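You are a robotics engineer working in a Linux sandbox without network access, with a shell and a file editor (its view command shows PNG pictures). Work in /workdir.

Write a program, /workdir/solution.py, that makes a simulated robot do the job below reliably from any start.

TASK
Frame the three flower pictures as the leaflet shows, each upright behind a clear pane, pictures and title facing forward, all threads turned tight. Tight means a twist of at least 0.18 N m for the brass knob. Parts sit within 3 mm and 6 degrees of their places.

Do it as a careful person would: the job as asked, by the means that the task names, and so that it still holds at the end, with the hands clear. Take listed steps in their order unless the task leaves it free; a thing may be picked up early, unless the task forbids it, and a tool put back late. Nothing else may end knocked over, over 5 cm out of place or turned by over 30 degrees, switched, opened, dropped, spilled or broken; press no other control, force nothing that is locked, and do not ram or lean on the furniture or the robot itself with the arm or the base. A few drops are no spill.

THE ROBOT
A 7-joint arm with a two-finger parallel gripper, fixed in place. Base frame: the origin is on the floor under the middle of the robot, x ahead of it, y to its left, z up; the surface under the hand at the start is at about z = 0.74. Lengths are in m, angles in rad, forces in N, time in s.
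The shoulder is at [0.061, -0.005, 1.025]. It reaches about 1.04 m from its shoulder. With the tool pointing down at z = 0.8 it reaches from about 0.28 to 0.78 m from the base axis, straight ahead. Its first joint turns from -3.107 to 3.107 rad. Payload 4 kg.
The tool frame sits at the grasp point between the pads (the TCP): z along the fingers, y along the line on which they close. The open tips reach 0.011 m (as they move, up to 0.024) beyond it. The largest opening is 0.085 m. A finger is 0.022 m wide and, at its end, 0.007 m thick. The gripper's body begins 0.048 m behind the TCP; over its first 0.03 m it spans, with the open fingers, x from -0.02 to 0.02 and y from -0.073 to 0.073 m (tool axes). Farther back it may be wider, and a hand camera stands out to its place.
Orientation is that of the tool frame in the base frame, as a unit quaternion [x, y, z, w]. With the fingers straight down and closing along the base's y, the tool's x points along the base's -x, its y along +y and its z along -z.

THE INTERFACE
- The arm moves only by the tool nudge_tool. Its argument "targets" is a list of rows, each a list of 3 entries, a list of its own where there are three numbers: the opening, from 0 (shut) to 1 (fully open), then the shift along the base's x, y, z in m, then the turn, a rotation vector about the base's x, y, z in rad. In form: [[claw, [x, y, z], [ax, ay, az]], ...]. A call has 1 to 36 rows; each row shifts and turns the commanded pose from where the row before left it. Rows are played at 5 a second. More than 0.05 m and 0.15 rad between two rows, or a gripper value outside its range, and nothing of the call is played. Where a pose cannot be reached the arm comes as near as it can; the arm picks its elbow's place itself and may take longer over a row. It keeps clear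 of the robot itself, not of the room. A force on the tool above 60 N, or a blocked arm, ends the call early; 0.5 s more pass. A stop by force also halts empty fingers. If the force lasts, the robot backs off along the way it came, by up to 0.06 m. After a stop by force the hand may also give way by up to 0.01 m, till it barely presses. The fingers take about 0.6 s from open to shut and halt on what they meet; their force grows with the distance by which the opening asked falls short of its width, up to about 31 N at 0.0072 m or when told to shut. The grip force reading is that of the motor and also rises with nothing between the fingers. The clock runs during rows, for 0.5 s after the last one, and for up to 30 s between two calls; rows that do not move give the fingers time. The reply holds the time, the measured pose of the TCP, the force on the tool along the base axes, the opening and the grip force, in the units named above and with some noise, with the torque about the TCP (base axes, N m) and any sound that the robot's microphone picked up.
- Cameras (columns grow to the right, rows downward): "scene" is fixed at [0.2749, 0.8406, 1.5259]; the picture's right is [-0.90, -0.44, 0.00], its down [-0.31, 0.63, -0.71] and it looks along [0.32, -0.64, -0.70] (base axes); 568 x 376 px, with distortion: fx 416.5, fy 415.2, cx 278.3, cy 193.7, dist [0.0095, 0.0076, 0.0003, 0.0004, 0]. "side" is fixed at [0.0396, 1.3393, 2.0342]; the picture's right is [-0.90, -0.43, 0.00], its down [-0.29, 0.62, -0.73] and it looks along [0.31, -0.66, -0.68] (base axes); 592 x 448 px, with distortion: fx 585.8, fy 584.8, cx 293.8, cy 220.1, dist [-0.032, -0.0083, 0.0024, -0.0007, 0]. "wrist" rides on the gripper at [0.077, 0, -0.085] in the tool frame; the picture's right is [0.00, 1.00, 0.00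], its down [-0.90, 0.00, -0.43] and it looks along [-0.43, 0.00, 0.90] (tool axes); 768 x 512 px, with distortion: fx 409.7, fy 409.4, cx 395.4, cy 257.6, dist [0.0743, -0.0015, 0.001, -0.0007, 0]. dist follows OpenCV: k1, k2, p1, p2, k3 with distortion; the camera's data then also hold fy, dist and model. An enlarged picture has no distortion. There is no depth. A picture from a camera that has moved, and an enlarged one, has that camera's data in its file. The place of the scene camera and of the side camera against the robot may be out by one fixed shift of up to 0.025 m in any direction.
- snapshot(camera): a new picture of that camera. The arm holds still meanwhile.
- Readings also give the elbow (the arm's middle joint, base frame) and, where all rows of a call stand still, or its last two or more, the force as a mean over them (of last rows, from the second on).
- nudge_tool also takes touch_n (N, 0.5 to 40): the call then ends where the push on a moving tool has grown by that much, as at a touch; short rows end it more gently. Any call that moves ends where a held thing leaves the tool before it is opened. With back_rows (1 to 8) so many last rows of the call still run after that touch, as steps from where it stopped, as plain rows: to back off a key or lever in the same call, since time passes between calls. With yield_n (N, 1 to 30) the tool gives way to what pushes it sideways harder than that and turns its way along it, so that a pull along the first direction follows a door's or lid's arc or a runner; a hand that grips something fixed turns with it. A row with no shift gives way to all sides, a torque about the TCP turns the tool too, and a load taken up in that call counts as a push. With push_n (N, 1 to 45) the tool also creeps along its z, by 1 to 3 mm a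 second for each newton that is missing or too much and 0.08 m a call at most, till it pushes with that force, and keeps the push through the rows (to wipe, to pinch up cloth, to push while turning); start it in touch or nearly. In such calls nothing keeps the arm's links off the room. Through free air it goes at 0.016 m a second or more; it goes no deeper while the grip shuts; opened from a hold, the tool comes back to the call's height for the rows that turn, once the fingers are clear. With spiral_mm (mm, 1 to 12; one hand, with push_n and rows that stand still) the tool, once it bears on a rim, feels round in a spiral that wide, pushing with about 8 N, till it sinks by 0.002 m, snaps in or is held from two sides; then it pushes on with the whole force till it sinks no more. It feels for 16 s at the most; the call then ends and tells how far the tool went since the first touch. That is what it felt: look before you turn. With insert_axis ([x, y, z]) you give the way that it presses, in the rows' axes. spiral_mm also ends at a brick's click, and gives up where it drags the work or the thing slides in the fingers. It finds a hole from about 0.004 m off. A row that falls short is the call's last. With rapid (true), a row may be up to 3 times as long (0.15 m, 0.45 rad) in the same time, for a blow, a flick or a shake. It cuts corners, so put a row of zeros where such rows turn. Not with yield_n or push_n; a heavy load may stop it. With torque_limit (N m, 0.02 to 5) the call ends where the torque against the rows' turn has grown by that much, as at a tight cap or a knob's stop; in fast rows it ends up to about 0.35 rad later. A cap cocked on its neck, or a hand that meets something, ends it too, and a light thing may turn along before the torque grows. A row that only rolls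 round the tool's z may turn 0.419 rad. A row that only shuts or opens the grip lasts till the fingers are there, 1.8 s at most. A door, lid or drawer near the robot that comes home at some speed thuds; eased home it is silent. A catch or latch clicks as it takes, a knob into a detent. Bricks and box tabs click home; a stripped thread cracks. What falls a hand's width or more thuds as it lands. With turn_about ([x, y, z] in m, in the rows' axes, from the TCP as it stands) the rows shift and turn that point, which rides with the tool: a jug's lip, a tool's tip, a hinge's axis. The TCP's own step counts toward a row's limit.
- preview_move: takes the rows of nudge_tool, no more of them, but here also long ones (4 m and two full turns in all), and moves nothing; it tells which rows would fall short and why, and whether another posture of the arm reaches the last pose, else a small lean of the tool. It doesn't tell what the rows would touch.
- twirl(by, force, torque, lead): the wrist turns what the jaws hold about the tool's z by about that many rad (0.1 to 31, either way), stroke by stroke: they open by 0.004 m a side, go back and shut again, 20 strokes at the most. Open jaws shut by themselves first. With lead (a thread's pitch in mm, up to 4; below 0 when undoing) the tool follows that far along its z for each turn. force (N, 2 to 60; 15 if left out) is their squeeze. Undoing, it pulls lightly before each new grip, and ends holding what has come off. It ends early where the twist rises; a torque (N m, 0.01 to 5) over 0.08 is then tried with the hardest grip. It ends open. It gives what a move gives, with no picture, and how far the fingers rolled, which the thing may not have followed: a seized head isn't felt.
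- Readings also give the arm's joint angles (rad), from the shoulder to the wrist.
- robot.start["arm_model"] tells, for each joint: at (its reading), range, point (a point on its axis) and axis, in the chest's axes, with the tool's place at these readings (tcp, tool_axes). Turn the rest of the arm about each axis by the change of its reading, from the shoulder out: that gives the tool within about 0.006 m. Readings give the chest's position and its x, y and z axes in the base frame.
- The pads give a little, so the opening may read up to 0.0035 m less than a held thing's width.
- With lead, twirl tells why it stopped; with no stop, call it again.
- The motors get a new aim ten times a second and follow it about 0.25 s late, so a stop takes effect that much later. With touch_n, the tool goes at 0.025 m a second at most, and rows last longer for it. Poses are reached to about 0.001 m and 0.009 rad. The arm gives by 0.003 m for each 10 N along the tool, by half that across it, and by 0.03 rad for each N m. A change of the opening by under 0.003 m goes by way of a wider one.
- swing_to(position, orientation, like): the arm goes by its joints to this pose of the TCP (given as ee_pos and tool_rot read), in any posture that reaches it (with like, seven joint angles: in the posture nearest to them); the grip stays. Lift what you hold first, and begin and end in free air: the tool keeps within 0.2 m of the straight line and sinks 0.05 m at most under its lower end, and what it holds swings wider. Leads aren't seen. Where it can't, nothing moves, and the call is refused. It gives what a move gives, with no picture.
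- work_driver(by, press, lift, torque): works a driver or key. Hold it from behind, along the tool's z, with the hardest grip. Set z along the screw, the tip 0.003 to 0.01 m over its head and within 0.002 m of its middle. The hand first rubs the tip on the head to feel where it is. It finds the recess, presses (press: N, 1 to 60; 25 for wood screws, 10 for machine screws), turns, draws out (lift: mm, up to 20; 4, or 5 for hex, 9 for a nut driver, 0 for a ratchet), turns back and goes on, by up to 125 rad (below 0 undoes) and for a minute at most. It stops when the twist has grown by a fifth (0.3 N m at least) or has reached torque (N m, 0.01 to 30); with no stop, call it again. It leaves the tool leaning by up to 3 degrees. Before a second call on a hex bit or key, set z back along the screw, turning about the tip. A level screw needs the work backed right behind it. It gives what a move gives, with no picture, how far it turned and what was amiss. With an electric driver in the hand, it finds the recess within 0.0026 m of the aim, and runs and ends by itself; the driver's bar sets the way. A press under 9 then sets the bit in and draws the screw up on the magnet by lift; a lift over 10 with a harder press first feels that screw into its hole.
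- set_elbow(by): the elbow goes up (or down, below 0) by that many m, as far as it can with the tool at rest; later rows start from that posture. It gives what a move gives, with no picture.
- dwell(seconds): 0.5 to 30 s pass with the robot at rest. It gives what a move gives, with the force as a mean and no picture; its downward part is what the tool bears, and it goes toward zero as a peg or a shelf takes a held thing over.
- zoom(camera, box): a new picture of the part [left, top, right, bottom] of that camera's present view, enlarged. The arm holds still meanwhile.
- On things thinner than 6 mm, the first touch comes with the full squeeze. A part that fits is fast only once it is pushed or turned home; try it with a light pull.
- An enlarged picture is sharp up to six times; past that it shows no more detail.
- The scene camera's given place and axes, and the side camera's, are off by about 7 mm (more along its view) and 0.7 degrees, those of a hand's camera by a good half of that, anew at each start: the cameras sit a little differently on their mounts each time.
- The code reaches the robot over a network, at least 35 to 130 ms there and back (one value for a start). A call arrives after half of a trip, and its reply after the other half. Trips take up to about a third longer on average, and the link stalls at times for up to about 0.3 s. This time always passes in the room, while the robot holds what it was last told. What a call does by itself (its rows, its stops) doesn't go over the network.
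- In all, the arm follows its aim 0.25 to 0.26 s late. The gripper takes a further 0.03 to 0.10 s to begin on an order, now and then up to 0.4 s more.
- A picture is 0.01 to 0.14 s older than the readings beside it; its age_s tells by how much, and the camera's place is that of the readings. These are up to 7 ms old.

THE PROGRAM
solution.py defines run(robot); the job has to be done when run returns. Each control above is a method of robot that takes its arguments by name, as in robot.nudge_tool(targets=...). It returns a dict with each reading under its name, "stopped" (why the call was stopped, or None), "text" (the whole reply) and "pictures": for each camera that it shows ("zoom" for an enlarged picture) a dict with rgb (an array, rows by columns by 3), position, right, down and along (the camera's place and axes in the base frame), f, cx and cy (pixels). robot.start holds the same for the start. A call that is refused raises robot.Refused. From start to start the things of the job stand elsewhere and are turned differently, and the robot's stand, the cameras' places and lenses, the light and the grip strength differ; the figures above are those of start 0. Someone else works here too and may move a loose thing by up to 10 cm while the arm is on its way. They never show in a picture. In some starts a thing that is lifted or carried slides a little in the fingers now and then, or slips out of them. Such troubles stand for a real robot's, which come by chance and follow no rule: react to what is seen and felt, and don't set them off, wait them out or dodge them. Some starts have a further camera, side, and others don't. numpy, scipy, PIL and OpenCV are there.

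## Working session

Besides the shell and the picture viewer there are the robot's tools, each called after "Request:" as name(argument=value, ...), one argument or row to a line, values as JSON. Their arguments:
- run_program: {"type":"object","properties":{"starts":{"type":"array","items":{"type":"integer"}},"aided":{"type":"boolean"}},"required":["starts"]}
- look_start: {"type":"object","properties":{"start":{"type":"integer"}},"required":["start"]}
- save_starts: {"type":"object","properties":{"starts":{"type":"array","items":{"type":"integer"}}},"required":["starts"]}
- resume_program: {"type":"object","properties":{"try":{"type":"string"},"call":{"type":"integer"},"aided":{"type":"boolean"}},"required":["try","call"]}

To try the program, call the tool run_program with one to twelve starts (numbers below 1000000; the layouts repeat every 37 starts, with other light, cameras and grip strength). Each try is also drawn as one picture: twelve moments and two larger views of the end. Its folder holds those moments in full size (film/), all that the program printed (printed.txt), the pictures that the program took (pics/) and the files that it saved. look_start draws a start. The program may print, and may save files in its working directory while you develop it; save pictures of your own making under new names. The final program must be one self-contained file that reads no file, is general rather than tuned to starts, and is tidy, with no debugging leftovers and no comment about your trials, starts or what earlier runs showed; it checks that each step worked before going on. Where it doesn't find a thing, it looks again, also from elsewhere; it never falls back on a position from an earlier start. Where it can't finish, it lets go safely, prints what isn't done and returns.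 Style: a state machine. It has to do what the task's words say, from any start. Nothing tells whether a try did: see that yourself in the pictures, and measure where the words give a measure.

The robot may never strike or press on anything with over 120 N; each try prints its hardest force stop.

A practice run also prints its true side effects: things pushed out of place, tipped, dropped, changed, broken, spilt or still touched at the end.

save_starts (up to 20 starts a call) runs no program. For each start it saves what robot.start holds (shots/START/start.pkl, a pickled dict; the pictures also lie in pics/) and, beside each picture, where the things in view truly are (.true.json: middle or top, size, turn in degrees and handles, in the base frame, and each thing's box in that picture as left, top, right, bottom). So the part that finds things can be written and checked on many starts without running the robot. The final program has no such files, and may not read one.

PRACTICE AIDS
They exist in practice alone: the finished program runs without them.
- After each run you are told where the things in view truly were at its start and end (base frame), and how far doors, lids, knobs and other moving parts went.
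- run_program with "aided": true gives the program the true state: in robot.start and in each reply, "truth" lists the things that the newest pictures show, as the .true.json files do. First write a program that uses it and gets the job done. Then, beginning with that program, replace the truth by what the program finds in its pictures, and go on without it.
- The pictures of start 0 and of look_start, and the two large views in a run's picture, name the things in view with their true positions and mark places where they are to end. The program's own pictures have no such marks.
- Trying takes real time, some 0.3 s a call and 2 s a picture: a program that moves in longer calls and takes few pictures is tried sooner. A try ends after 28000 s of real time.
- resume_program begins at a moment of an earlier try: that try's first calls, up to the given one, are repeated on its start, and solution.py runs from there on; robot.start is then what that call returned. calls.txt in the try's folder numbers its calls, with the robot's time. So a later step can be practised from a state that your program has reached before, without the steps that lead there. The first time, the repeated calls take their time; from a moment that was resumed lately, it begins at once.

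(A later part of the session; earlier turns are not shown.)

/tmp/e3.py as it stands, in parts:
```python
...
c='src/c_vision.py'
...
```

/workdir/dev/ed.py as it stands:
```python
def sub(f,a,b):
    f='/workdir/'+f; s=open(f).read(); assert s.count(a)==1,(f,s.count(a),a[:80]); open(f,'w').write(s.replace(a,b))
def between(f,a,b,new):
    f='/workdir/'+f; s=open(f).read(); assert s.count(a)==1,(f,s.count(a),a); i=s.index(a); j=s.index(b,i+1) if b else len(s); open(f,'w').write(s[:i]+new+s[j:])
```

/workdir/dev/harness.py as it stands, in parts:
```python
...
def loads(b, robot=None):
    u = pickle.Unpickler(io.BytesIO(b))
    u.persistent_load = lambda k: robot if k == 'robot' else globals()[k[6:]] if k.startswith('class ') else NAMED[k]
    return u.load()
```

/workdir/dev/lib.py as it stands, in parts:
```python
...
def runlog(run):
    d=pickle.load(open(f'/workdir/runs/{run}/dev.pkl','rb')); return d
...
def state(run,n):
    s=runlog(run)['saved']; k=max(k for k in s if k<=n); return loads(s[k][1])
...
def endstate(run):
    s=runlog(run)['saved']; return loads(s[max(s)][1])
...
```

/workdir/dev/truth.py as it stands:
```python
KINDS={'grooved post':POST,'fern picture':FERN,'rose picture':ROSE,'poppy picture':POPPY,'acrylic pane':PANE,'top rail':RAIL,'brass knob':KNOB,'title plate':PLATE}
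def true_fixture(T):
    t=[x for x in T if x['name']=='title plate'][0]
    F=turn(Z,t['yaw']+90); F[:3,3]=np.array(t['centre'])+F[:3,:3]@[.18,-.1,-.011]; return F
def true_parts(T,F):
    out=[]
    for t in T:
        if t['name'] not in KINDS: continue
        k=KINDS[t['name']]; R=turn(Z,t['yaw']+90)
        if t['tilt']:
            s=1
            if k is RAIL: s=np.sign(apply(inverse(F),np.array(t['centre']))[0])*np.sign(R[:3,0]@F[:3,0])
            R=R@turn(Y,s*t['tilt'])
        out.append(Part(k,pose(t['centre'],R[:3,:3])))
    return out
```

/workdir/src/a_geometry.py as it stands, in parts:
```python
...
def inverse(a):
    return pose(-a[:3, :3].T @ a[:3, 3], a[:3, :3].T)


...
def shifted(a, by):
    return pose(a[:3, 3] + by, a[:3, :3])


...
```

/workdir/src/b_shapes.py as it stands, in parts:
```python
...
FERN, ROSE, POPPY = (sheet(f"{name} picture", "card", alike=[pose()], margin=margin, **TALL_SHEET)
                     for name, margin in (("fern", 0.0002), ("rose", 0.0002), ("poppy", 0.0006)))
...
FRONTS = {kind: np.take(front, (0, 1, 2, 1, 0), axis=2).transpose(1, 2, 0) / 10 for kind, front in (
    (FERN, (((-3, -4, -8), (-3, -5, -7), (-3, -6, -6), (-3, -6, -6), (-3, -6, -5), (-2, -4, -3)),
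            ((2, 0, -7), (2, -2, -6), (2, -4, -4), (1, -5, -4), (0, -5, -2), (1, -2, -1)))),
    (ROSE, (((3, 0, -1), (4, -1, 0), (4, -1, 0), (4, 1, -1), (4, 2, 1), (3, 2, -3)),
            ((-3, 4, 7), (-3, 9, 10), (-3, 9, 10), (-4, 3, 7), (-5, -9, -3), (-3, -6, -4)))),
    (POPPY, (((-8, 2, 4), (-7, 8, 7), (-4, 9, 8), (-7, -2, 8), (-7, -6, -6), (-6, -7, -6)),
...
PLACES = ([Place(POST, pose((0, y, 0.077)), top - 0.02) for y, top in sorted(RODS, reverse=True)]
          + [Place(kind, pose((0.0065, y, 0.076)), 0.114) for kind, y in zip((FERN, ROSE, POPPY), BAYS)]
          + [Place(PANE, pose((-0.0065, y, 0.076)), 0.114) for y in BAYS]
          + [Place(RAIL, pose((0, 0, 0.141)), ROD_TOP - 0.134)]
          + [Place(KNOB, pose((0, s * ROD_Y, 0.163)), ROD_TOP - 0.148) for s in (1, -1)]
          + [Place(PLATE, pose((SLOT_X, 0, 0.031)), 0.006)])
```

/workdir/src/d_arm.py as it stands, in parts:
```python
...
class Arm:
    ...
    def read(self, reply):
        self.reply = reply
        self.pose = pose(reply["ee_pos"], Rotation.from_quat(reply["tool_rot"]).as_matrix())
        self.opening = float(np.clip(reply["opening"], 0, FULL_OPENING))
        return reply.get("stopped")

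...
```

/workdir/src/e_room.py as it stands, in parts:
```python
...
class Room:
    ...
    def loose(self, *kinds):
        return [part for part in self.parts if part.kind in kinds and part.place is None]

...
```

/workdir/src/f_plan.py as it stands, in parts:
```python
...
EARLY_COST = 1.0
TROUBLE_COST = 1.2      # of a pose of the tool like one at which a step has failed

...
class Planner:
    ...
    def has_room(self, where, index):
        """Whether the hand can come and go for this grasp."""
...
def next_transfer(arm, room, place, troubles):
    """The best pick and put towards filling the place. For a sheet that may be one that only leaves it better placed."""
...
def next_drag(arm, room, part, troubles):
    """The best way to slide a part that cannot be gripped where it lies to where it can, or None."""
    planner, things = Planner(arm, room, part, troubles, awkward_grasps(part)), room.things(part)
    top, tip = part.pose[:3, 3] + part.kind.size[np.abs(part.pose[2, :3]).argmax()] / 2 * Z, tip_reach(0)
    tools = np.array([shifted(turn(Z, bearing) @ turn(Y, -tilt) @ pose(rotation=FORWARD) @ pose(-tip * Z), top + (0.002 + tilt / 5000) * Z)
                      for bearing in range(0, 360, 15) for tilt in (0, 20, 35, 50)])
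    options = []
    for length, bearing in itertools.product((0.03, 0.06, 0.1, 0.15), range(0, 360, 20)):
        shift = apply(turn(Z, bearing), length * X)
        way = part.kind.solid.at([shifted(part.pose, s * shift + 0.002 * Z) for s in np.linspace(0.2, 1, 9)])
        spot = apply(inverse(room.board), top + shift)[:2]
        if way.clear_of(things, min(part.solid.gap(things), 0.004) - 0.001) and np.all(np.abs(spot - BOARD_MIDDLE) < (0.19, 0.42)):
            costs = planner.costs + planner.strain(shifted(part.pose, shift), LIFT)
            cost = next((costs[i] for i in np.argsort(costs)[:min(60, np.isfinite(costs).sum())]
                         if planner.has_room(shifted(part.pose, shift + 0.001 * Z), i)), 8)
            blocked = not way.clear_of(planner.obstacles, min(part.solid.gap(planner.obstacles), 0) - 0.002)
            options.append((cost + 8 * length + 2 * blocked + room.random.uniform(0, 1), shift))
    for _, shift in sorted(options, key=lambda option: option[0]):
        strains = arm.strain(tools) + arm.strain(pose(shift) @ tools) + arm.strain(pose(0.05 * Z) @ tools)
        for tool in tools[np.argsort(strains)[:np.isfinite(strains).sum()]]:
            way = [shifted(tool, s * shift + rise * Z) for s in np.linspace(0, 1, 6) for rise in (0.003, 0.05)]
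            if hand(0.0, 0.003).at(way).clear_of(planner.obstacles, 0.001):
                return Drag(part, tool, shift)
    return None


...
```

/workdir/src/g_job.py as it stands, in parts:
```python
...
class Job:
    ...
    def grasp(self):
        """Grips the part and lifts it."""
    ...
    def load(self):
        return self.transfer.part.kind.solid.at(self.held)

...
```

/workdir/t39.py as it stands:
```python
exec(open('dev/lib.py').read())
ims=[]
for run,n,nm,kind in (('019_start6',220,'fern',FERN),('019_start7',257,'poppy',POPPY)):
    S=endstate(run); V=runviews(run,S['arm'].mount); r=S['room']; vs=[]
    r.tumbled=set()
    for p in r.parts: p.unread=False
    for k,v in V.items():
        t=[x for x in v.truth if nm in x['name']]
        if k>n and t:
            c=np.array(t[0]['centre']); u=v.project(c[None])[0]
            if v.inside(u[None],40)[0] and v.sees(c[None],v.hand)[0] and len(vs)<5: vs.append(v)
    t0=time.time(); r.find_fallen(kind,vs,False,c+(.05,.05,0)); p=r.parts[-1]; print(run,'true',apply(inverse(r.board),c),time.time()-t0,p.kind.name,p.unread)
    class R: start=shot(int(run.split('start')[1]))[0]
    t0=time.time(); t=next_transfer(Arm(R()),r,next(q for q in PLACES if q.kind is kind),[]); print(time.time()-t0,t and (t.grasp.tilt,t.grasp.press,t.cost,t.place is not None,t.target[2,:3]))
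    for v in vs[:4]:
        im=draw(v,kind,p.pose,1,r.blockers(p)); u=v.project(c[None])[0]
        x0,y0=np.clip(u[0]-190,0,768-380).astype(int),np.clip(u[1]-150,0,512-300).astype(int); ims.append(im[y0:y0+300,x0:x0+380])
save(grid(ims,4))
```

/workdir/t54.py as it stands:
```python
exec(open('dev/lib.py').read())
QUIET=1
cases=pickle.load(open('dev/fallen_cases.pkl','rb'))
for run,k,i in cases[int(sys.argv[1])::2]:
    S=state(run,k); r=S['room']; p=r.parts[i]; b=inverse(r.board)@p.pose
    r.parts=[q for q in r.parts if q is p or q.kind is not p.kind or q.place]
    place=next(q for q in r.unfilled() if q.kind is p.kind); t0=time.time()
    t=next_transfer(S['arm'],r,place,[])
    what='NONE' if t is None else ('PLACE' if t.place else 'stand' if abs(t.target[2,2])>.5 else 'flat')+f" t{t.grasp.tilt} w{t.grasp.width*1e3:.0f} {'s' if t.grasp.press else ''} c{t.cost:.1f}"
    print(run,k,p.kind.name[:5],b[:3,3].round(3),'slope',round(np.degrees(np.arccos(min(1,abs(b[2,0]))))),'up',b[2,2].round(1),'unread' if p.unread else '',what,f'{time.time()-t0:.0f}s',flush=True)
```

```bash
cd /workdir && cat src/c_vision.py && cat build.py && cat dev/harness.py && cat dev/lib.py
```

```text
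# ---------------------------------------------------------------------------------- pictures

class View:
    """A picture with its camera. Views of one camera share the array with its mounting error."""

    def __init__(self, picture, mount, opening=None):
        self.rgb = np.asarray(picture["rgb"])
        self.log = cv2.GaussianBlur(np.log(self.rgb.astype(np.float32) + 12), (0, 0), 0.7)
        self.layers = [self.log]    # an edge counts where it shows in each of them
        self.given = pose(picture["position"], np.column_stack([picture[k] for k in ("right", "down", "along")]))
        self.focal = np.array([picture["f"], picture.get("fy", picture["f"])])
        self.centre = np.array([picture["cx"], picture["cy"]])
        self.dist = picture.get("dist", np.zeros(5))
        self.size = np.array(self.rgb.shape[1::-1])
        self.mount = mount
        self.opening = opening      # of the fingers in a picture of the wrist camera

    @property
    def tool(self):
        return self.given @ inverse(CAMERA)

    @property
    def hand(self):
        return NO_BOXES if self.opening is None else hand(self.opening, 0.002).grown(0.0003).at(self.tool)

    @property
    def pose(self):
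        return self.given @ twist(self.mount)

    @property
    def eye(self):
        return self.pose[:3, 3]

    def pixels(self, local):
        """Where points given in the camera's frame show."""
        x, y = np.clip(local[:, :2] / np.maximum(local[:, 2:], 1e-3), -2, 2).T
        k1, k2, p1, p2, k3 = self.dist
        r = x * x + y * y
        scale = 1 + r * (k1 + r * (k2 + r * k3))
        return self.centre + self.focal * np.column_stack([x * scale + 2 * p1 * x * y + p2 * (r + 2 * x * x),
                                                           y * scale + 2 * p2 * x * y + p1 * (r + 2 * y * y)])

    def project(self, points):
        return self.pixels(apply(inverse(self.pose), points))

    def rays(self, pixels):
        """The directions in which these pixels look."""
        local = np.c_[(pixels - self.centre) / self.focal, np.ones(len(pixels))]
        for _ in range(5):
            local[:, :2] += (pixels - self.pixels(local)) / self.focal
        return local @ self.pose[:3, :3].T

    def inside(self, pixels, border=4):
        return np.all((pixels > border) & (pixels < self.size - 1 - border), axis=1)

    def moved_to(self, tool):
        """The wrist camera's view from another pose of the tool, for telling what it would show."""
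        view = copy.copy(self)
        view.given = tool @ CAMERA
        return view

    def joined(self, other):
        """The view with only those edges that the other has at the same pixels, as of a thing that rides with the camera."""
        view = copy.copy(self)
        view.layers = self.layers + other.layers
        return view

    def sees(self, points, boxes=NO_BOXES):
        seen = self.inside(self.project(points)) & ((points - self.eye) @ self.pose[:3, 2] > 0.02)
        seen[seen] = ~boxes.hide(self.eye, points[seen])
        return seen

    def cover(self, boxes):
        """The mask of the pixels that the boxes cover."""
        mask = np.zeros(self.rgb.shape[:2], np.uint8)
        local = apply(inverse(self.pose), boxes.corners())
        pixels = self.pixels(local[local[..., 2].min(1) > 0.005].reshape(-1, 3))
        for corners in np.round(pixels).astype(np.int32).reshape(-1, 8, 2):
            cv2.fillConvexPoly(mask, cv2.convexHull(corners), 1)
        return mask

    def sample(self, image, pixels):
        grid = pixels.astype(np.float32)
        return cv2.remap(image, grid[..., 0], grid[..., 1], cv2.INTER_LINEAR, borderMode=cv2.BORDER_REPLICATE)

    def edges_near(self, pixels, normals, reach):
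        """For each pixel, how far along its normal the best edge lies, and how strong it is."""
        steps = np.arange(-np.ceil(reach) - 1, np.ceil(reach) + 1.1, 0.5)
        across = pixels[:, None] + steps[:, None] * normals[:, None]
        along = (normals[:, ::-1] * (1, -1))[:, None]
        profile = np.array([sum(self.sample(layer, across + k * along) for k in range(-2, 3)) / 5 for layer in self.layers])
        slope = profile[:, :, 2:] - profile[:, :, :-2]
        grey = slope.mean(3, keepdims=True)
        strength = np.linalg.norm(grey + 2 * (slope - grey), axis=3).min(0)
        before, here, after = strength[:, :-2], strength[:, 1:-1], strength[:, 2:]
        merit = ((here > before) & (here >= after)) * here * np.exp(-(steps[2:-2] / reach) ** 2)
        best = (np.arange(len(pixels)), merit.argmax(1))
        before, here, after = before[best], here[best], after[best]
        offset = steps[2:-2][best[1]] + 0.25 * (before - after) / np.minimum(before - 2 * here + after, -1e-6)
        return offset, here * (merit[best] > 0)


DIRECTIONS = 12     # of edges in a picture that are told apart
UNSEEN = 0.3        # the support for an edge where a view does not show it


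def stroke(direction, half):
    """A small picture of a straight line through its middle."""
    image, reach = np.zeros((2 * half + 1,) * 2, np.uint8), half * np.array([np.cos(direction), np.sin(direction)])
    return cv2.line(image, *(np.round(half + s * reach).astype(int) for s in (-1, 1)), 1)


class EdgeMap:
    """The straight edges of one view, outside the known things, for a quick and rough test of many poses."""

    def __init__(self, view, known):
        self.view, covered = view, view.cover(view.hand.grown(0.002) + known) > 0
        image, strengths, crests = 2 * view.log - view.log.mean(2, keepdims=True), [], []
        rightward, downward = (cv2.Sobel(image, -1, dx, 1 - dx, scale=1 / 8) for dx in (1, 0))
        for direction in np.arange(DIRECTIONS) * np.pi / DIRECTIONS:
            along = np.float32(stroke(direction, 4))
            slope = cv2.filter2D(cv2.addWeighted(downward, np.cos(direction), rightward, -np.sin(direction), 0), -1, along / along.sum())
            strengths.append(cv2.sqrt(cv2.transform(slope * slope, np.ones((1, 3)))))
            crests.append(strengths[-1] >= cv2.dilate(strengths[-1], stroke(direction + np.pi / 2, 2)))
        least, self.maps = 0.9 * functools.reduce(np.maximum, strengths), np.empty((DIRECTIONS, *covered.shape), np.float16)
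        for layer, strength, crest in zip(self.maps, strengths, crests):
            marks = np.clip(strength / 0.04 - 0.2, 0, 1) * (crest & (strength > least))
            layer[:] = cv2.blur(cv2.dilate(marks, np.ones((5, 5))), (3, 3))
        self.maps[:, covered] = self.maps[:, [0, -1]] = self.maps[:, :, [0, -1]] = UNSEEN
        finder = cv2.createLineSegmentDetector()
        found = [finder.detect(np.uint8(np.clip(128 + 200 * (tint - np.median(tint)), 0, 255)))[0]
                 for tint in np.moveaxis(view.log @ TINTS[:, :2] * (0.6, 1), 2, 0)]
        ends = np.vstack([np.empty((0, 2, 2))] + [pieces.reshape(-1, 2, 2) for pieces in found if pieces is not None])
        column, row = np.clip(ends.mean(1), 0, view.size - 1).astype(int).T
        self.pieces = ends[(np.linalg.norm(ends[:, 1] - ends[:, 0], axis=1) > 25) & ~covered[row, column]]

    def support(self, starts, stops):
        """From 0 to 1 for each straight line in space: how much of it lies on edges."""
        a, b = self.view.project(starts), self.view.project(stops)
        direction = np.round(np.arctan2(*(b - a).T[::-1]) * DIRECTIONS / np.pi).astype(int) % DIRECTIONS
        column, row = np.clip(a + np.linspace(0.08, 0.92, 8)[:, None, None] * (b - a) + 0.5, 0, self.view.size - 1).astype(int).T
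        return self.maps[direction[:, None], row, column].mean(1, dtype=float)


def edges_in_space(maps, levels, lengths, wanted):
    """Where between these levels the other views place each view's straight pieces: (support, start, stop), the best first."""
    found = []
    for edge_map in maps:
        eye, others = edge_map.view.eye, [other for other in maps if other is not edge_map]
        for rays in edge_map.view.rays(edge_map.pieces.reshape(-1, 2)).reshape(-1, 2, 3):
            starts, stops = eye + rays[:, None] * ((levels - eye[2]) / np.minimum(rays[:, 2:], -0.05))[..., None]
            spans = np.linalg.norm(starts[:, None] - stops, axis=2)
            i, j = np.nonzero((spans > lengths[0]) & (spans < lengths[1]) & wanted(starts)[:, None] & wanted(stops))
            if len(i):
                support = sum(other.support(starts[i], stops[j]) for other in others) / len(others)
                found.append((support.max(), starts[i[support.argmax()]], stops[j[support.argmax()]]))
    return sorted(found, key=lambda edge: -edge[0])


def faces_along(size, start, stop):
    """The poses, finely spaced, of a face of this size across y and z that has the line from start to stop on an edge."""
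    along, length, poses = unit(stop - start), np.linalg.norm(stop - start), []
    level, rolls = unit(np.cross(Z + 0.01 * X, along)), np.radians(np.arange(0, 360, 3))[:, None]
    inward = np.cos(rolls) * level + np.sin(rolls) * np.cross(along, level)
    for side, other in ((1, 2), (2, 1)):
        faces = np.tile(np.eye(4), (len(rolls), 1, 1))
        faces[:, :3, side], faces[:, :3, other], faces[:, :3, 3] = along, inward, (start + stop + size[other] * inward) / 2
        faces[:, :3, 0] = np.cross(faces[:, :3, 1], faces[:, :3, 2])
        slack = (size[side] - length) / 2 + 0.003
        poses += [pose(slide * along) @ faces for slide in np.arange(-slack, slack + 0.002, 0.004)]
    return np.vstack(poses)


def face_corners(size, poses):
    return poses[:, None, :3, 3] + np.einsum("nij,kj->nki", poses[:, :3, :3], size / 2 * ((0, 1, 1), (0, 1, -1), (0, -1, -1), (0, -1, 1)))


def face_support(maps, size, poses):
    """From 0 to 1 for each pose of a face: how well all its four edges show."""
    corners = face_corners(size, poses)
    lines = corners.reshape(-1, 3), np.roll(corners, 1, axis=1).reshape(-1, 3)
    return np.sqrt(sum(edge_map.support(*lines) for edge_map in maps) / len(maps)).reshape(-1, 4).mean(1) ** 2


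def visible_outline(view, outline, where, boxes):
    """The outline's points that the view shows, with their normals in the picture and their size of a pixel."""
    points, tangents = apply(where, outline[:, :3]), outline[:, 3:6] @ where[:3, :3].T
    side = np.cross(tangents, unit(points - view.eye))
    points = points + outline[:, 6:] * unit(side)
    seen = view.sees(points, boxes) & (np.linalg.norm(side, axis=1) > 0.12)
    points, tangents = points[seen], tangents[seen]
    pixels = view.project(points)
    normals = unit(view.project(points + 1e-4 * tangents) - pixels)[:, ::-1] * (1, -1)
    return points, pixels, normals, (points - view.eye) @ view.pose[:3, 2] / view.focal[0]


def fit_outline(shape, start, views, spread, reaches, others=NO_BOXES, frame=None, mount_spread=0.0):
    """Moves a shape till its outline lies on the edges in the views.

    spread: how far it may be from start, as three shifts and three turns in frame (its own if
    left out). reaches: how far edges are looked for, in m, round by round. With mount_spread the
    mounting error of the views' camera is fitted too. Gives the pose and the share of the visible
    outline that lies on an edge, for that one of the shape's axes along which it is least.
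    """
    frame = start if frame is None else frame
    mount = views[0].mount
    scale = np.r_[spread, np.broadcast_to(mount_spread, 6)]
    state, first_mount, share = np.zeros(12), mount.copy(), 0.0

    def placed():
        return frame @ twist(state[:6] * scale[:6]) @ inverse(frame) @ start

    for reach in reaches:
        where = placed()
        boxes = others + shape.solid.grown(-0.0004).at(where)
        rows, misses, limits, found, holds = [], [], [], [], []
        sights = [(view, shape.outline, where, boxes + view.hand, 1) for view in views]
        if np.any(mount_spread):
            sights += [(view, finger_outline(view.opening), view.tool, NO_BOXES, 0)
                       for view in views if view.opening and view.opening > 0.02]
        for view, outline, at, blockers, moving in sights:
            points, pixels, normals, size = visible_outline(view, outline, at, blockers)
            if len(points) < 4:
                continue
            offset, strength = view.edges_near(pixels, normals, max(2.0, reach / np.median(size)))
            slope = np.column_stack([np.sum((view.project(points + 1e-5 * axis) - pixels) * normals, 1)
                                     for axis in (X, Y, Z)]) * size[:, None] / 1e-5
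            row = []
            for origin, sign in ((frame, moving), (view.pose, -1)):
                row += [sign * slope @ origin[:3, :3], sign * np.cross(points - origin[:3, 3], slope) @ origin[:3, :3]]
            rows.append(np.hstack(row) * scale)
            misses.append(offset * size)
            limits.append(np.maximum(size, 0.0005))
            found.append(strength > 0.035)
            holds.append(moving * (slope @ where[:3, :3]) ** 2)
        if not rows:
            return where, 0.0
        rows, misses, limits, found, holds = map(np.concatenate, (rows, misses, limits, found, holds))
        step = np.zeros(12)
        for softness in np.geomspace(reach, reach / 4, 6):
            left = misses - rows @ step
            weight = found / (1 + (left / np.maximum(softness, 0.4 * limits)) ** 2) ** 2 / (2 * limits) ** 2
            step = np.linalg.solve(rows.T @ (rows * weight[:, None]) + np.eye(12), rows.T @ (weight * misses) - state)
        state += step
        mount[:] = first_mount + state[6:] * scale[6:]
        on_edge = found & (np.abs(misses - rows @ step) < 1.2 * limits)
        share = float(np.min((on_edge @ holds + 4 * on_edge.mean()) / (holds.sum(0) + 4)))
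    return placed(), share


def best_share(shape, where, views, others):
    """The share of the outline that lies on edges, in the best of the views that show most of the shape."""
    points = apply(where, shape.outline[:, :3])
    return max((fit_outline(shape, where, [view], [0.0005] * 3 + [0] * 3, [0.001], others)[1]
                for view in views if view.sees(points, view.hand).mean() > 0.8), default=0.0)


TINTS = np.array([[1 / 3, 1, 1], [1 / 3, 0, -2], [1 / 3, -1, 1]], np.float32)   # log RGB to light, warmth, purple


def plane(frame, height, middle, reach, cell):
    """A grid of points on a level plane: rows run along the frame's x and columns along its y."""
    xs, ys = (m + cell * np.arange(-round(r / cell), round(r / cell) + 1) for m, r in zip(middle, reach))
    return apply(frame, np.stack(np.broadcast_arrays(xs[:, None], ys, height), -1))


def tints_at(view, points, blockers=NO_BOXES):
    """The tints that a view shows at a grid of points, and where it shows them."""
    pixels = view.project(points.reshape(-1, 3))
    seen = view.inside(pixels).reshape(points.shape[:-1])
    pixels = pixels.reshape(*points.shape[:-1], 2)
    seen &= view.sample(view.cover(view.hand.grown(0.002) + blockers), pixels) == 0
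    return view.sample(view.log, pixels) @ TINTS, seen & ((points - view.eye) @ view.pose[:3, 2] > 0)


import glob,sys
s=''.join(open(f).read() for f in sorted(glob.glob('/workdir/src/*.py')))
for a in sys.argv[1:]:
    s+='\n'+(open(a).read() if a.endswith('.py') else a)+'\n'
open('/workdir/solution.py','w').write(s.rstrip()+'\n')
# ---- dev harness (not part of the final program)
import pickle, io, time, traceback
np.set_printoptions(precision=3, suppress=True, linewidth=220)
def off(a, b, frame=None):
    f = a if frame is None else frame
    c = inverse(f) @ b @ inverse(a) @ f
    if frame is not None and distance(frame, a) > 0.13: c[:3, 3] = (b[:3, 3] - a[:3, 3]) @ f[:3, :3]
    return "[" + " ".join(f"{v:.1f}" for v in c[:3, 3] * 1e3) + " | " + " ".join(f"{v:.0f}" for v in turn_between(pose(), c) * 1e3) + "]"
SPY = None; QUIET = 0
def note(*a):
    print(f"#{SPY.n} t{SPY.t:.0f}" if SPY else "", *[f"{v:.3f}" if isinstance(v, float) else str(v).replace("\n", " | ") for v in a], file=SPY.file if SPY else None, flush=True) if not QUIET else 0
class Spy:
    def __init__(s, robot, n=0):
        s.r, s.n, s.t, s.log, s.Refused, s.start, s.truth = robot, n, 0, [], robot.Refused, robot.start, robot.start.get('truth')
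        s.file = open('notes.txt', 'w')
    def __getattr__(s, name):
        def call(**kw):
            s.n += 1
            try: r = getattr(s.r, name)(**kw)
            except s.Refused as e:
                note('REFUSED', name, str(e)[:150]); s.n -= 1; raise
            s.t = r.get('time', s.t)
            if r.get('pictures') and r.get('truth'): s.truth = r['truth']
            s.log.append((s.n, name, kw, {k: v for k, v in r.items() if k != 'pictures'}))
            if name == 'preview_move' and 'fall short' in r['text']: note('PREVIEW', r['text'][:200])
            for l in r['text'].split('\n'):
                if any(w in l for w in ('sound', 'heard', 'crack', 'click', 'thud', 'microphone')): note('SOUND', l)
            if name == 'set_elbow': note('ELBOW', r['elbow'], r['joint angles'], r['ee_pos'], r['text'][:100])
            return r
        return call
NAMED = {'POST': POST, 'PANE': PANE, 'PLATE': PLATE, 'RAIL': RAIL, 'KNOB': KNOB, **{f'PIC{i}': p for i, p in enumerate((FERN, ROSE, POPPY))}, **{f'PL{i}': p for i, p in enumerate(PLACES)}}
def dumps(x):
    f = io.BytesIO(); p = pickle.Pickler(f)
    def pid(o):
        if isinstance(o, Spy): return 'robot'
        if isinstance(o, type) and o.__name__ in globals() and globals()[o.__name__] is o and o.__module__ == Job.__module__: return 'class ' + o.__name__
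        return next((k for k, v in NAMED.items() if v is o), None)
    p.persistent_id = pid; p.dump(x); return f.getvalue()
def loads(b, robot=None):
    u = pickle.Unpickler(io.BytesIO(b))
    u.persistent_load = lambda k: robot if k == 'robot' else globals()[k[6:]] if k.startswith('class ') else NAMED[k]
    return u.load()
import glob,sys,json,os,pickle,time
for f in sorted(glob.glob('/workdir/src/*.py')): exec(compile(open(f).read(),f,'exec'))
np.set_printoptions(precision=3,suppress=True,linewidth=200)
def shot(s):
    st=pickle.load(open(f'/workdir/shots/{s}/start.pkl','rb'))
    T={}
    for c in ('scene','side','wrist'):
        p=f'/workdir/shots/{s}/pics/000_{c}.true.json'
        if os.path.exists(p):
            for x in json.load(open(p))['things']: T[(x['name'],tuple(x['centre']))]=x
    return st,list(T.values())
exec(open('/workdir/dev/truth.py').read())
exec(open('/workdir/dev/harness.py').read())
def runlog(run):
    d=pickle.load(open(f'/workdir/runs/{run}/dev.pkl','rb')); return d
def tool_of(r): return pose(r['ee_pos'],Rotation.from_quat(r['tool_rot']).as_matrix())
def runviews(run,mount,cam='wrist'):
    """call number -> View"""
    d=runlog(run); fs=sorted((f for f in glob.glob(f'/workdir/runs/{run}/pics/*_{cam}.json') if not os.path.basename(f).startswith('000')),key=lambda f:int(os.path.basename(f).split('_')[0]))
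    calls=[c for c in d['log'] if (c[1]=='snapshot' and c[2]['camera']==cam) or (cam=='zoom' and c[1]=='zoom')]; out={}
    for f,c in zip(fs[len(fs)-len(calls):],calls):
        j=json.load(open(f)); j['rgb']=cv2.imread(f[:-4]+'png')[...,::-1].copy(); r=[x[3] for x in d['log'] if x[0]<c[0] and 'ee_pos' in x[3]][-1]; t=tool_of(r)
        out[c[0]]=View(j,mount,float(np.clip(r['opening'],0,.085))); out[c[0]].ee=t; out[c[0]].reply=r; out[c[0]].truth=c[3].get('truth')
    if cam=='wrist':
        b=np.median([v.ee[:3,3]-(v.given@inverse(CAMERA))[:3,3] for v in out.values()],axis=0)
        for v in out.values(): v.given=shifted(v.given,b)
    return out
def state(run,n):
    s=runlog(run)['saved']; k=max(k for k in s if k<=n); return loads(s[k][1])
def draw(v,sh,F,sc=1,others=NO_BOXES,im=None,col=(0,255,0)):
    if im is None: im=cv2.resize(v.rgb,None,fx=sc,fy=sc,interpolation=cv2.INTER_CUBIC)
    for u in visible_outline(v,sh.outline,F,others+v.hand+sh.solid.grown(-.0004).at(F))[1]: cv2.circle(im,tuple(np.round(((u+.5)*sc-.5)*16).astype(int)),14,col,-1,cv2.LINE_AA,4)
    return im
def save(im,f='/workdir/pics/m.png'): cv2.imwrite(f,np.ascontiguousarray(im[...,::-1]))
def grid(ims,cols):
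    ims=list(ims)+[np.zeros_like(ims[0])]*(-len(ims)%cols); return np.vstack([np.hstack(ims[i:i+cols]) for i in range(0,len(ims),cols)])

def cviews(s,mount):
    S=pickle.load(open(f'/workdir/dev/C{s}.pkl','rb')); vs=[View(S[k],mount,0.0) for k in 'abcdef']
    o=np.median([S[k]['p']-v.tool[:3,3] for k,v in zip('abcdef',vs)],axis=0)
    vs.append(View(S['start']['wrist'],mount,.085))
    for v in vs: v.given=shifted(v.given,o)
    return pose(S['O'],S['Y']),S['truth'],vs

def endstate(run):
    s=runlog(run)['saved']; return loads(s[max(s)][1])
def survey_set(run):
    S=endstate(run); V=runviews(run,S['arm'].mount); T=shot(int(run.split('start')[1]))[1]; r=S['room']
    return S,r,list(V.values()),true_parts(T,r.board)
LOUD=0
```

```bash
cd /workdir && cat > /tmp/e.py <<'EOF'
exec(open('/workdir/dev/ed.py').read())
sub('src/f_plan.py','''                         if planner.has_room(shifted(part.pose, shift + 0.001 * Z), i)), 8)
''','''                         if planner.has_room(shifted(part.pose, shift + 0.001 * Z), i)), 8 + 25 * np.linalg.norm(spot - OPEN_GROUND))
''')
sub('src/f_plan.py','''TROUBLE_COST = 1.2 ''','''OPEN_GROUND = (-0.13, 0)     # on the board, before the foot
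TROUBLE_COST = 1.2 ''')
EOF
python /tmp/e.py && (timeout 550 python t43.py 5 > /tmp/a.txt & timeout 550 sh -c 'python t54.py 0; python t54.py 1' > /tmp/b.txt; wait); cat /tmp/a.txt /tmp/b.txt
```

```text
5 fern  down (0.10,0.10) 14s flat(t-60 z-38 s c14.7) TOPPLE(t-110 z-44 s c7.5) read^ flat(t90 z0 s c6.4) PLACE(t60 z44 s c2.3)
5 fern  down (-0.15,0.39) 12s flat(t120 z44 s c13.8) TOPPLE(t-110 z-44 s c7.5) read^ flat(t90 z0 s c6.4) PLACE(t60 z44 s c2.3)
5 rose  up   (-0.19,0.38) 3s PLACE(t60 z44 s c2.8)
5 rose  up   (-0.29,0.22) 3s PLACE(t60 z44 s c2.9)
5 poppy down (-0.15,0.40) 11s TOPPLE(t-110 z-44 s c8.0) read^ flat(t100 z-38 s c6.6) PLACE(t60 z44 s c2.3)
5 poppy up   (0.01,0.41) 26s drag([-0.03 -0.15]) drag([-0.02 -0.02]) drag([-0.03 -0.01]) flat(t120 z44 s c8.1) PLACE(t60 z44 s c2.3)
5 pane down (-0.17,-0.21) 6s PLACE(t60 z44 s c2.1)
5 title down (-0.13,0.05) 3s stand(t-130 z-1 s c10.0) stand(t0 z-1  c2.1) read^ PLACE(t60 z10  c0.9)
021_start0 211 fern  [-0.123  0.322  0.016] slope 0 up 0.0 unread flat t-120 w81 s c14.5 3s
021_start0 661 title [-0.181  0.098  0.015] slope 85 up 1.0  PLACE t60 w70  c0.9 0s
021_start1 297 fern  [-0.171 -0.039  0.002] slope 0 up 0.0  PLACE t60 w81 s c2.2 6s
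021_start1 979 pane [ 0.024 -0.221  0.02 ] slope 14 up 0.1  stand t-120 w81 s c3.2 8s
021_start13 351 poppy [0.04  0.26  0.056] slope 90 up 1.0  NONE 4s
021_start14 220 fern  [-0.147  0.362  0.01 ] slope 8 up 0.1 unread flat t-70 w81 s c13.6 2s
021_start2 334 poppy [-0.019  0.249  0.009] slope 7 up 0.1 unread flat t90 w81 s c13.1 2s
022_start18 264 rose  [-0.113  0.282  0.016] slope 0 up 0.0  stand t90 w81 s c3.0 3s
021_start0 233 fern  [-0.151 -0.251  0.001] slope 0 up 0.0 unread stand t-120 w81 s c7.4 2s
021_start1 268 fern  [-0.069  0.357  0.017] slope 1 up -0.0  flat t100 w81 s c6.6 8s
021_start1 459 pane [-0.004 -0.226  0.048] slope 67 up 0.2  stand tinf w3  c5.8 7s
021_start1 982 pane [0.036 0.261 0.056] slope 88 up 1.0  PLACE t60 w81  c0.4 1s
021_start13 476 pane [-0.046 -0.232  0.013] slope 10 up 0.1  PLACE t80 w81  c1.5 1s
021_start14 240 fern  [-0.151 -0.251  0.002] slope 0 up 0.0 unread stand t-110 w81 s c7.2 3s
021_start2 356 poppy [-0.149 -0.268  0.002] slope 0 up 0.0 unread stand t60 w81 s c7.4 3s
```

```bash
cd /workdir && cat t53.py; cat > /tmp/x.py <<'EOF'
exec(open('dev/lib.py').read())
QUIET=1
cases=pickle.load(open('dev/fallen_cases.pkl','rb')); print(len(cases), [c for c in cases if '022' in c[0]])
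S=state('021_start13',351); r=S['room']
for p in r.parts: print(p.kind.name, (inverse(r.board)@p.pose)[:3,3], (inverse(r.board)@p.pose)[0,:3], p.place is not None, p.unread)
S=endstate('022_start12'); r=S['room']
for p in r.parts: print(p.kind.name, (inverse(r.board)@p.pose)[:3,3], (inverse(r.board)@p.pose)[:3,:3].ravel(), p.place is not None, p.unread) if p.kind in FRONTS else 0
EOF
python /tmp/x.py
```

```text
exec(open('dev/lib.py').read())
QUIET=1
# every sheet that was found fallen: pose, and whether it can be taken now
import glob
cases=[]
for f in sorted(glob.glob('runs/02[1-9]_*/dev.pkl')):
    run=f.split('/')[1]; d=runlog(run); seen=[]
    for k in sorted(d['saved']):
        S=loads(d['saved'][k][1]); r=S['room']
        if r is None or S['held'] is not None: continue
        for p in r.parts:
            if p.kind.stands and not p.place and not any(distance(p.pose,w)<.004 for w in r.free_stands(p.kind,p)) and all(distance(p.pose,w)>.01 for w in seen):
                seen.append(p.pose)
                T=[c[3]['truth'] for c in d['log'] if c[0]<=k and c[3].get('truth')][-8:]
                e=min([np.linalg.norm(np.array(x['centre'])-p.pose[:3,3]) for t in T for x in t if KINDS.get(x['name']) is p.kind],default=1)
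                if e<.004: cases.append((run,k,r.parts.index(p)))
pickle.dump(cases,open('dev/fallen_cases.pkl','wb')); print(len(cases))
15 [('022_start18', 264, 13)]
title plate [-0.18   0.1    0.011] [ 0.999 -0.    -0.035] False False
poppy picture [0.04  0.26  0.056] [ 1.    -0.001 -0.001] False False
rose picture [-0.18   0.27   0.056] [ 1.    -0.001 -0.001] False False
pane [-0.04  -0.291  0.056] [1.    0.001 0.001] False False
pane [ 0.07  -0.29   0.056] [ 1.    -0.     0.001] False False
pane [ 0.016 -0.291  0.056] [0.999 0.    0.035] False False
top rail [-0.105 -0.     0.007] [1.    0.003 0.   ] False False
post [ 0.    -0.048  0.077] [1. 0. 0.] True False
knob [ 0.06  -0.204  0.015] [ 0.978 -0.209  0.   ] False False
post [0.    0.144 0.077] [1. 0. 0.] True False
post [0.    0.048 0.077] [1. 0. 0.] True False
post [ 0.    -0.144  0.077] [1. 0. 0.] True False
knob [-0.049  0.225  0.015] [ 0.993 -0.119  0.   ] False False
fern picture [0.036 0.261 0.07 ] [-0.998 -0.014 -0.058] False True
fern picture [0.006 0.096 0.076] [ 1. -0.  0. -0.  1. -0.  0. -0.  1.] True False
rose picture [0.006 0.    0.076] [ 1. -0.  0. -0.  1. -0.  0. -0.  1.] True False
```

```bash
cd /workdir && cat > /tmp/x.py <<'EOF'
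exec(open('dev/lib.py').read())
QUIET=1
d=runlog('022_start12')
for k in sorted(d['saved']):
    S=loads(d['saved'][k][1]); r=S['room']
    if r is None or S['held'] is not None or POPPY not in r.tumbled: continue
    ps=r.loose(POPPY)
    if ps:
        p=ps[0]; print(k,(inverse(r.board)@p.pose)[:3], p.unread); t0=time.time()
        t=next_transfer(S['arm'],r,PLACES[6],[]); 
        print(time.time()-t0, t and (t.grasp.tilt,t.grasp.width,t.cost,t.place,(inverse(r.board)@t.target)[:3], (inverse(r.board)@t.pick)[:3]))
        break
EOF
python /tmp/x.py; timeout 300 python t39.py; grep -n "SETBACK\|rail" runs/022_start16/notes.txt | tail -22 | cut -c1-200
```

```text
 fallen fern picture [(np.float64(1.06), np.True_, array([-0.078,  0.401,  0.01 ]), array([-0.91, -0.42, -0.03])), (np.float64(1.05), np.True_, array([-0.078,  0.401,  0.01 ]), array([-0.91, -0.42, -0.03])), (np.float64(0.73), np.False_, array([-0.08 ,  0.407,  0.009]), array([-0.85, -0.53, -0.  ]))]
019_start6 true [-0.078  0.402  0.009] 9.080768585205078 fern picture False
5.366139888763428 None
 fallen poppy picture [(np.float64(0.93), np.True_, array([-0.203,  0.293,  0.061]), array([0.43, 0.1 , 0.9 ])), (0.54, False, array([-0.197,  0.294,  0.051]), array([-0.41, -0.08,  0.91])), (0.46, False, array([0.008, 0.264, 0.036]), array([-0.8 ,  0.08,  0.6 ]))]
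019_start7 true [-0.203  0.294  0.064] 15.109765529632568 poppy picture False
0.607903003692627 (60, 0.0, np.float64(0.384), True, array([ 0., -0.,  1.]))
10:#27 t61 found top rail 0.810 [0.12  0.026 0.003]
146:#236 t474 SETBACK in verify the rose picture is not where it was put
162:#261 t529 SETBACK in approach the poppy picture is not where it was
189:#303 t609 SETBACK in approach the pane is not where it was
243:#380 t742 plan  top rail [0.12  0.026 0.003] to [-0.202 -0.222  0.007] tilt inf cost 11.293 fall 0.000 0.006
249:#394 t786 SETBACK in carry the arm was stopped in row 10: the held thing left the tool; the commanded pose is now the measured one
253:#395 t786 not found: top rail
256:#401 t797 not found: top rail
259:#407 t809 not found: top rail
262:#413 t819 not found: top rail
265:#420 t839 not found: top rail
268:#428 t862 not found: top rail
271:#435 t882 not found: top rail
274:#441 t895 not found: top rail
277:#447 t908 not found: top rail
280:#453 t922 not found: top rail
283:#459 t935 not found: top rail
286:#465 t948 not found: top rail
289:#471 t965 not found: top rail
```

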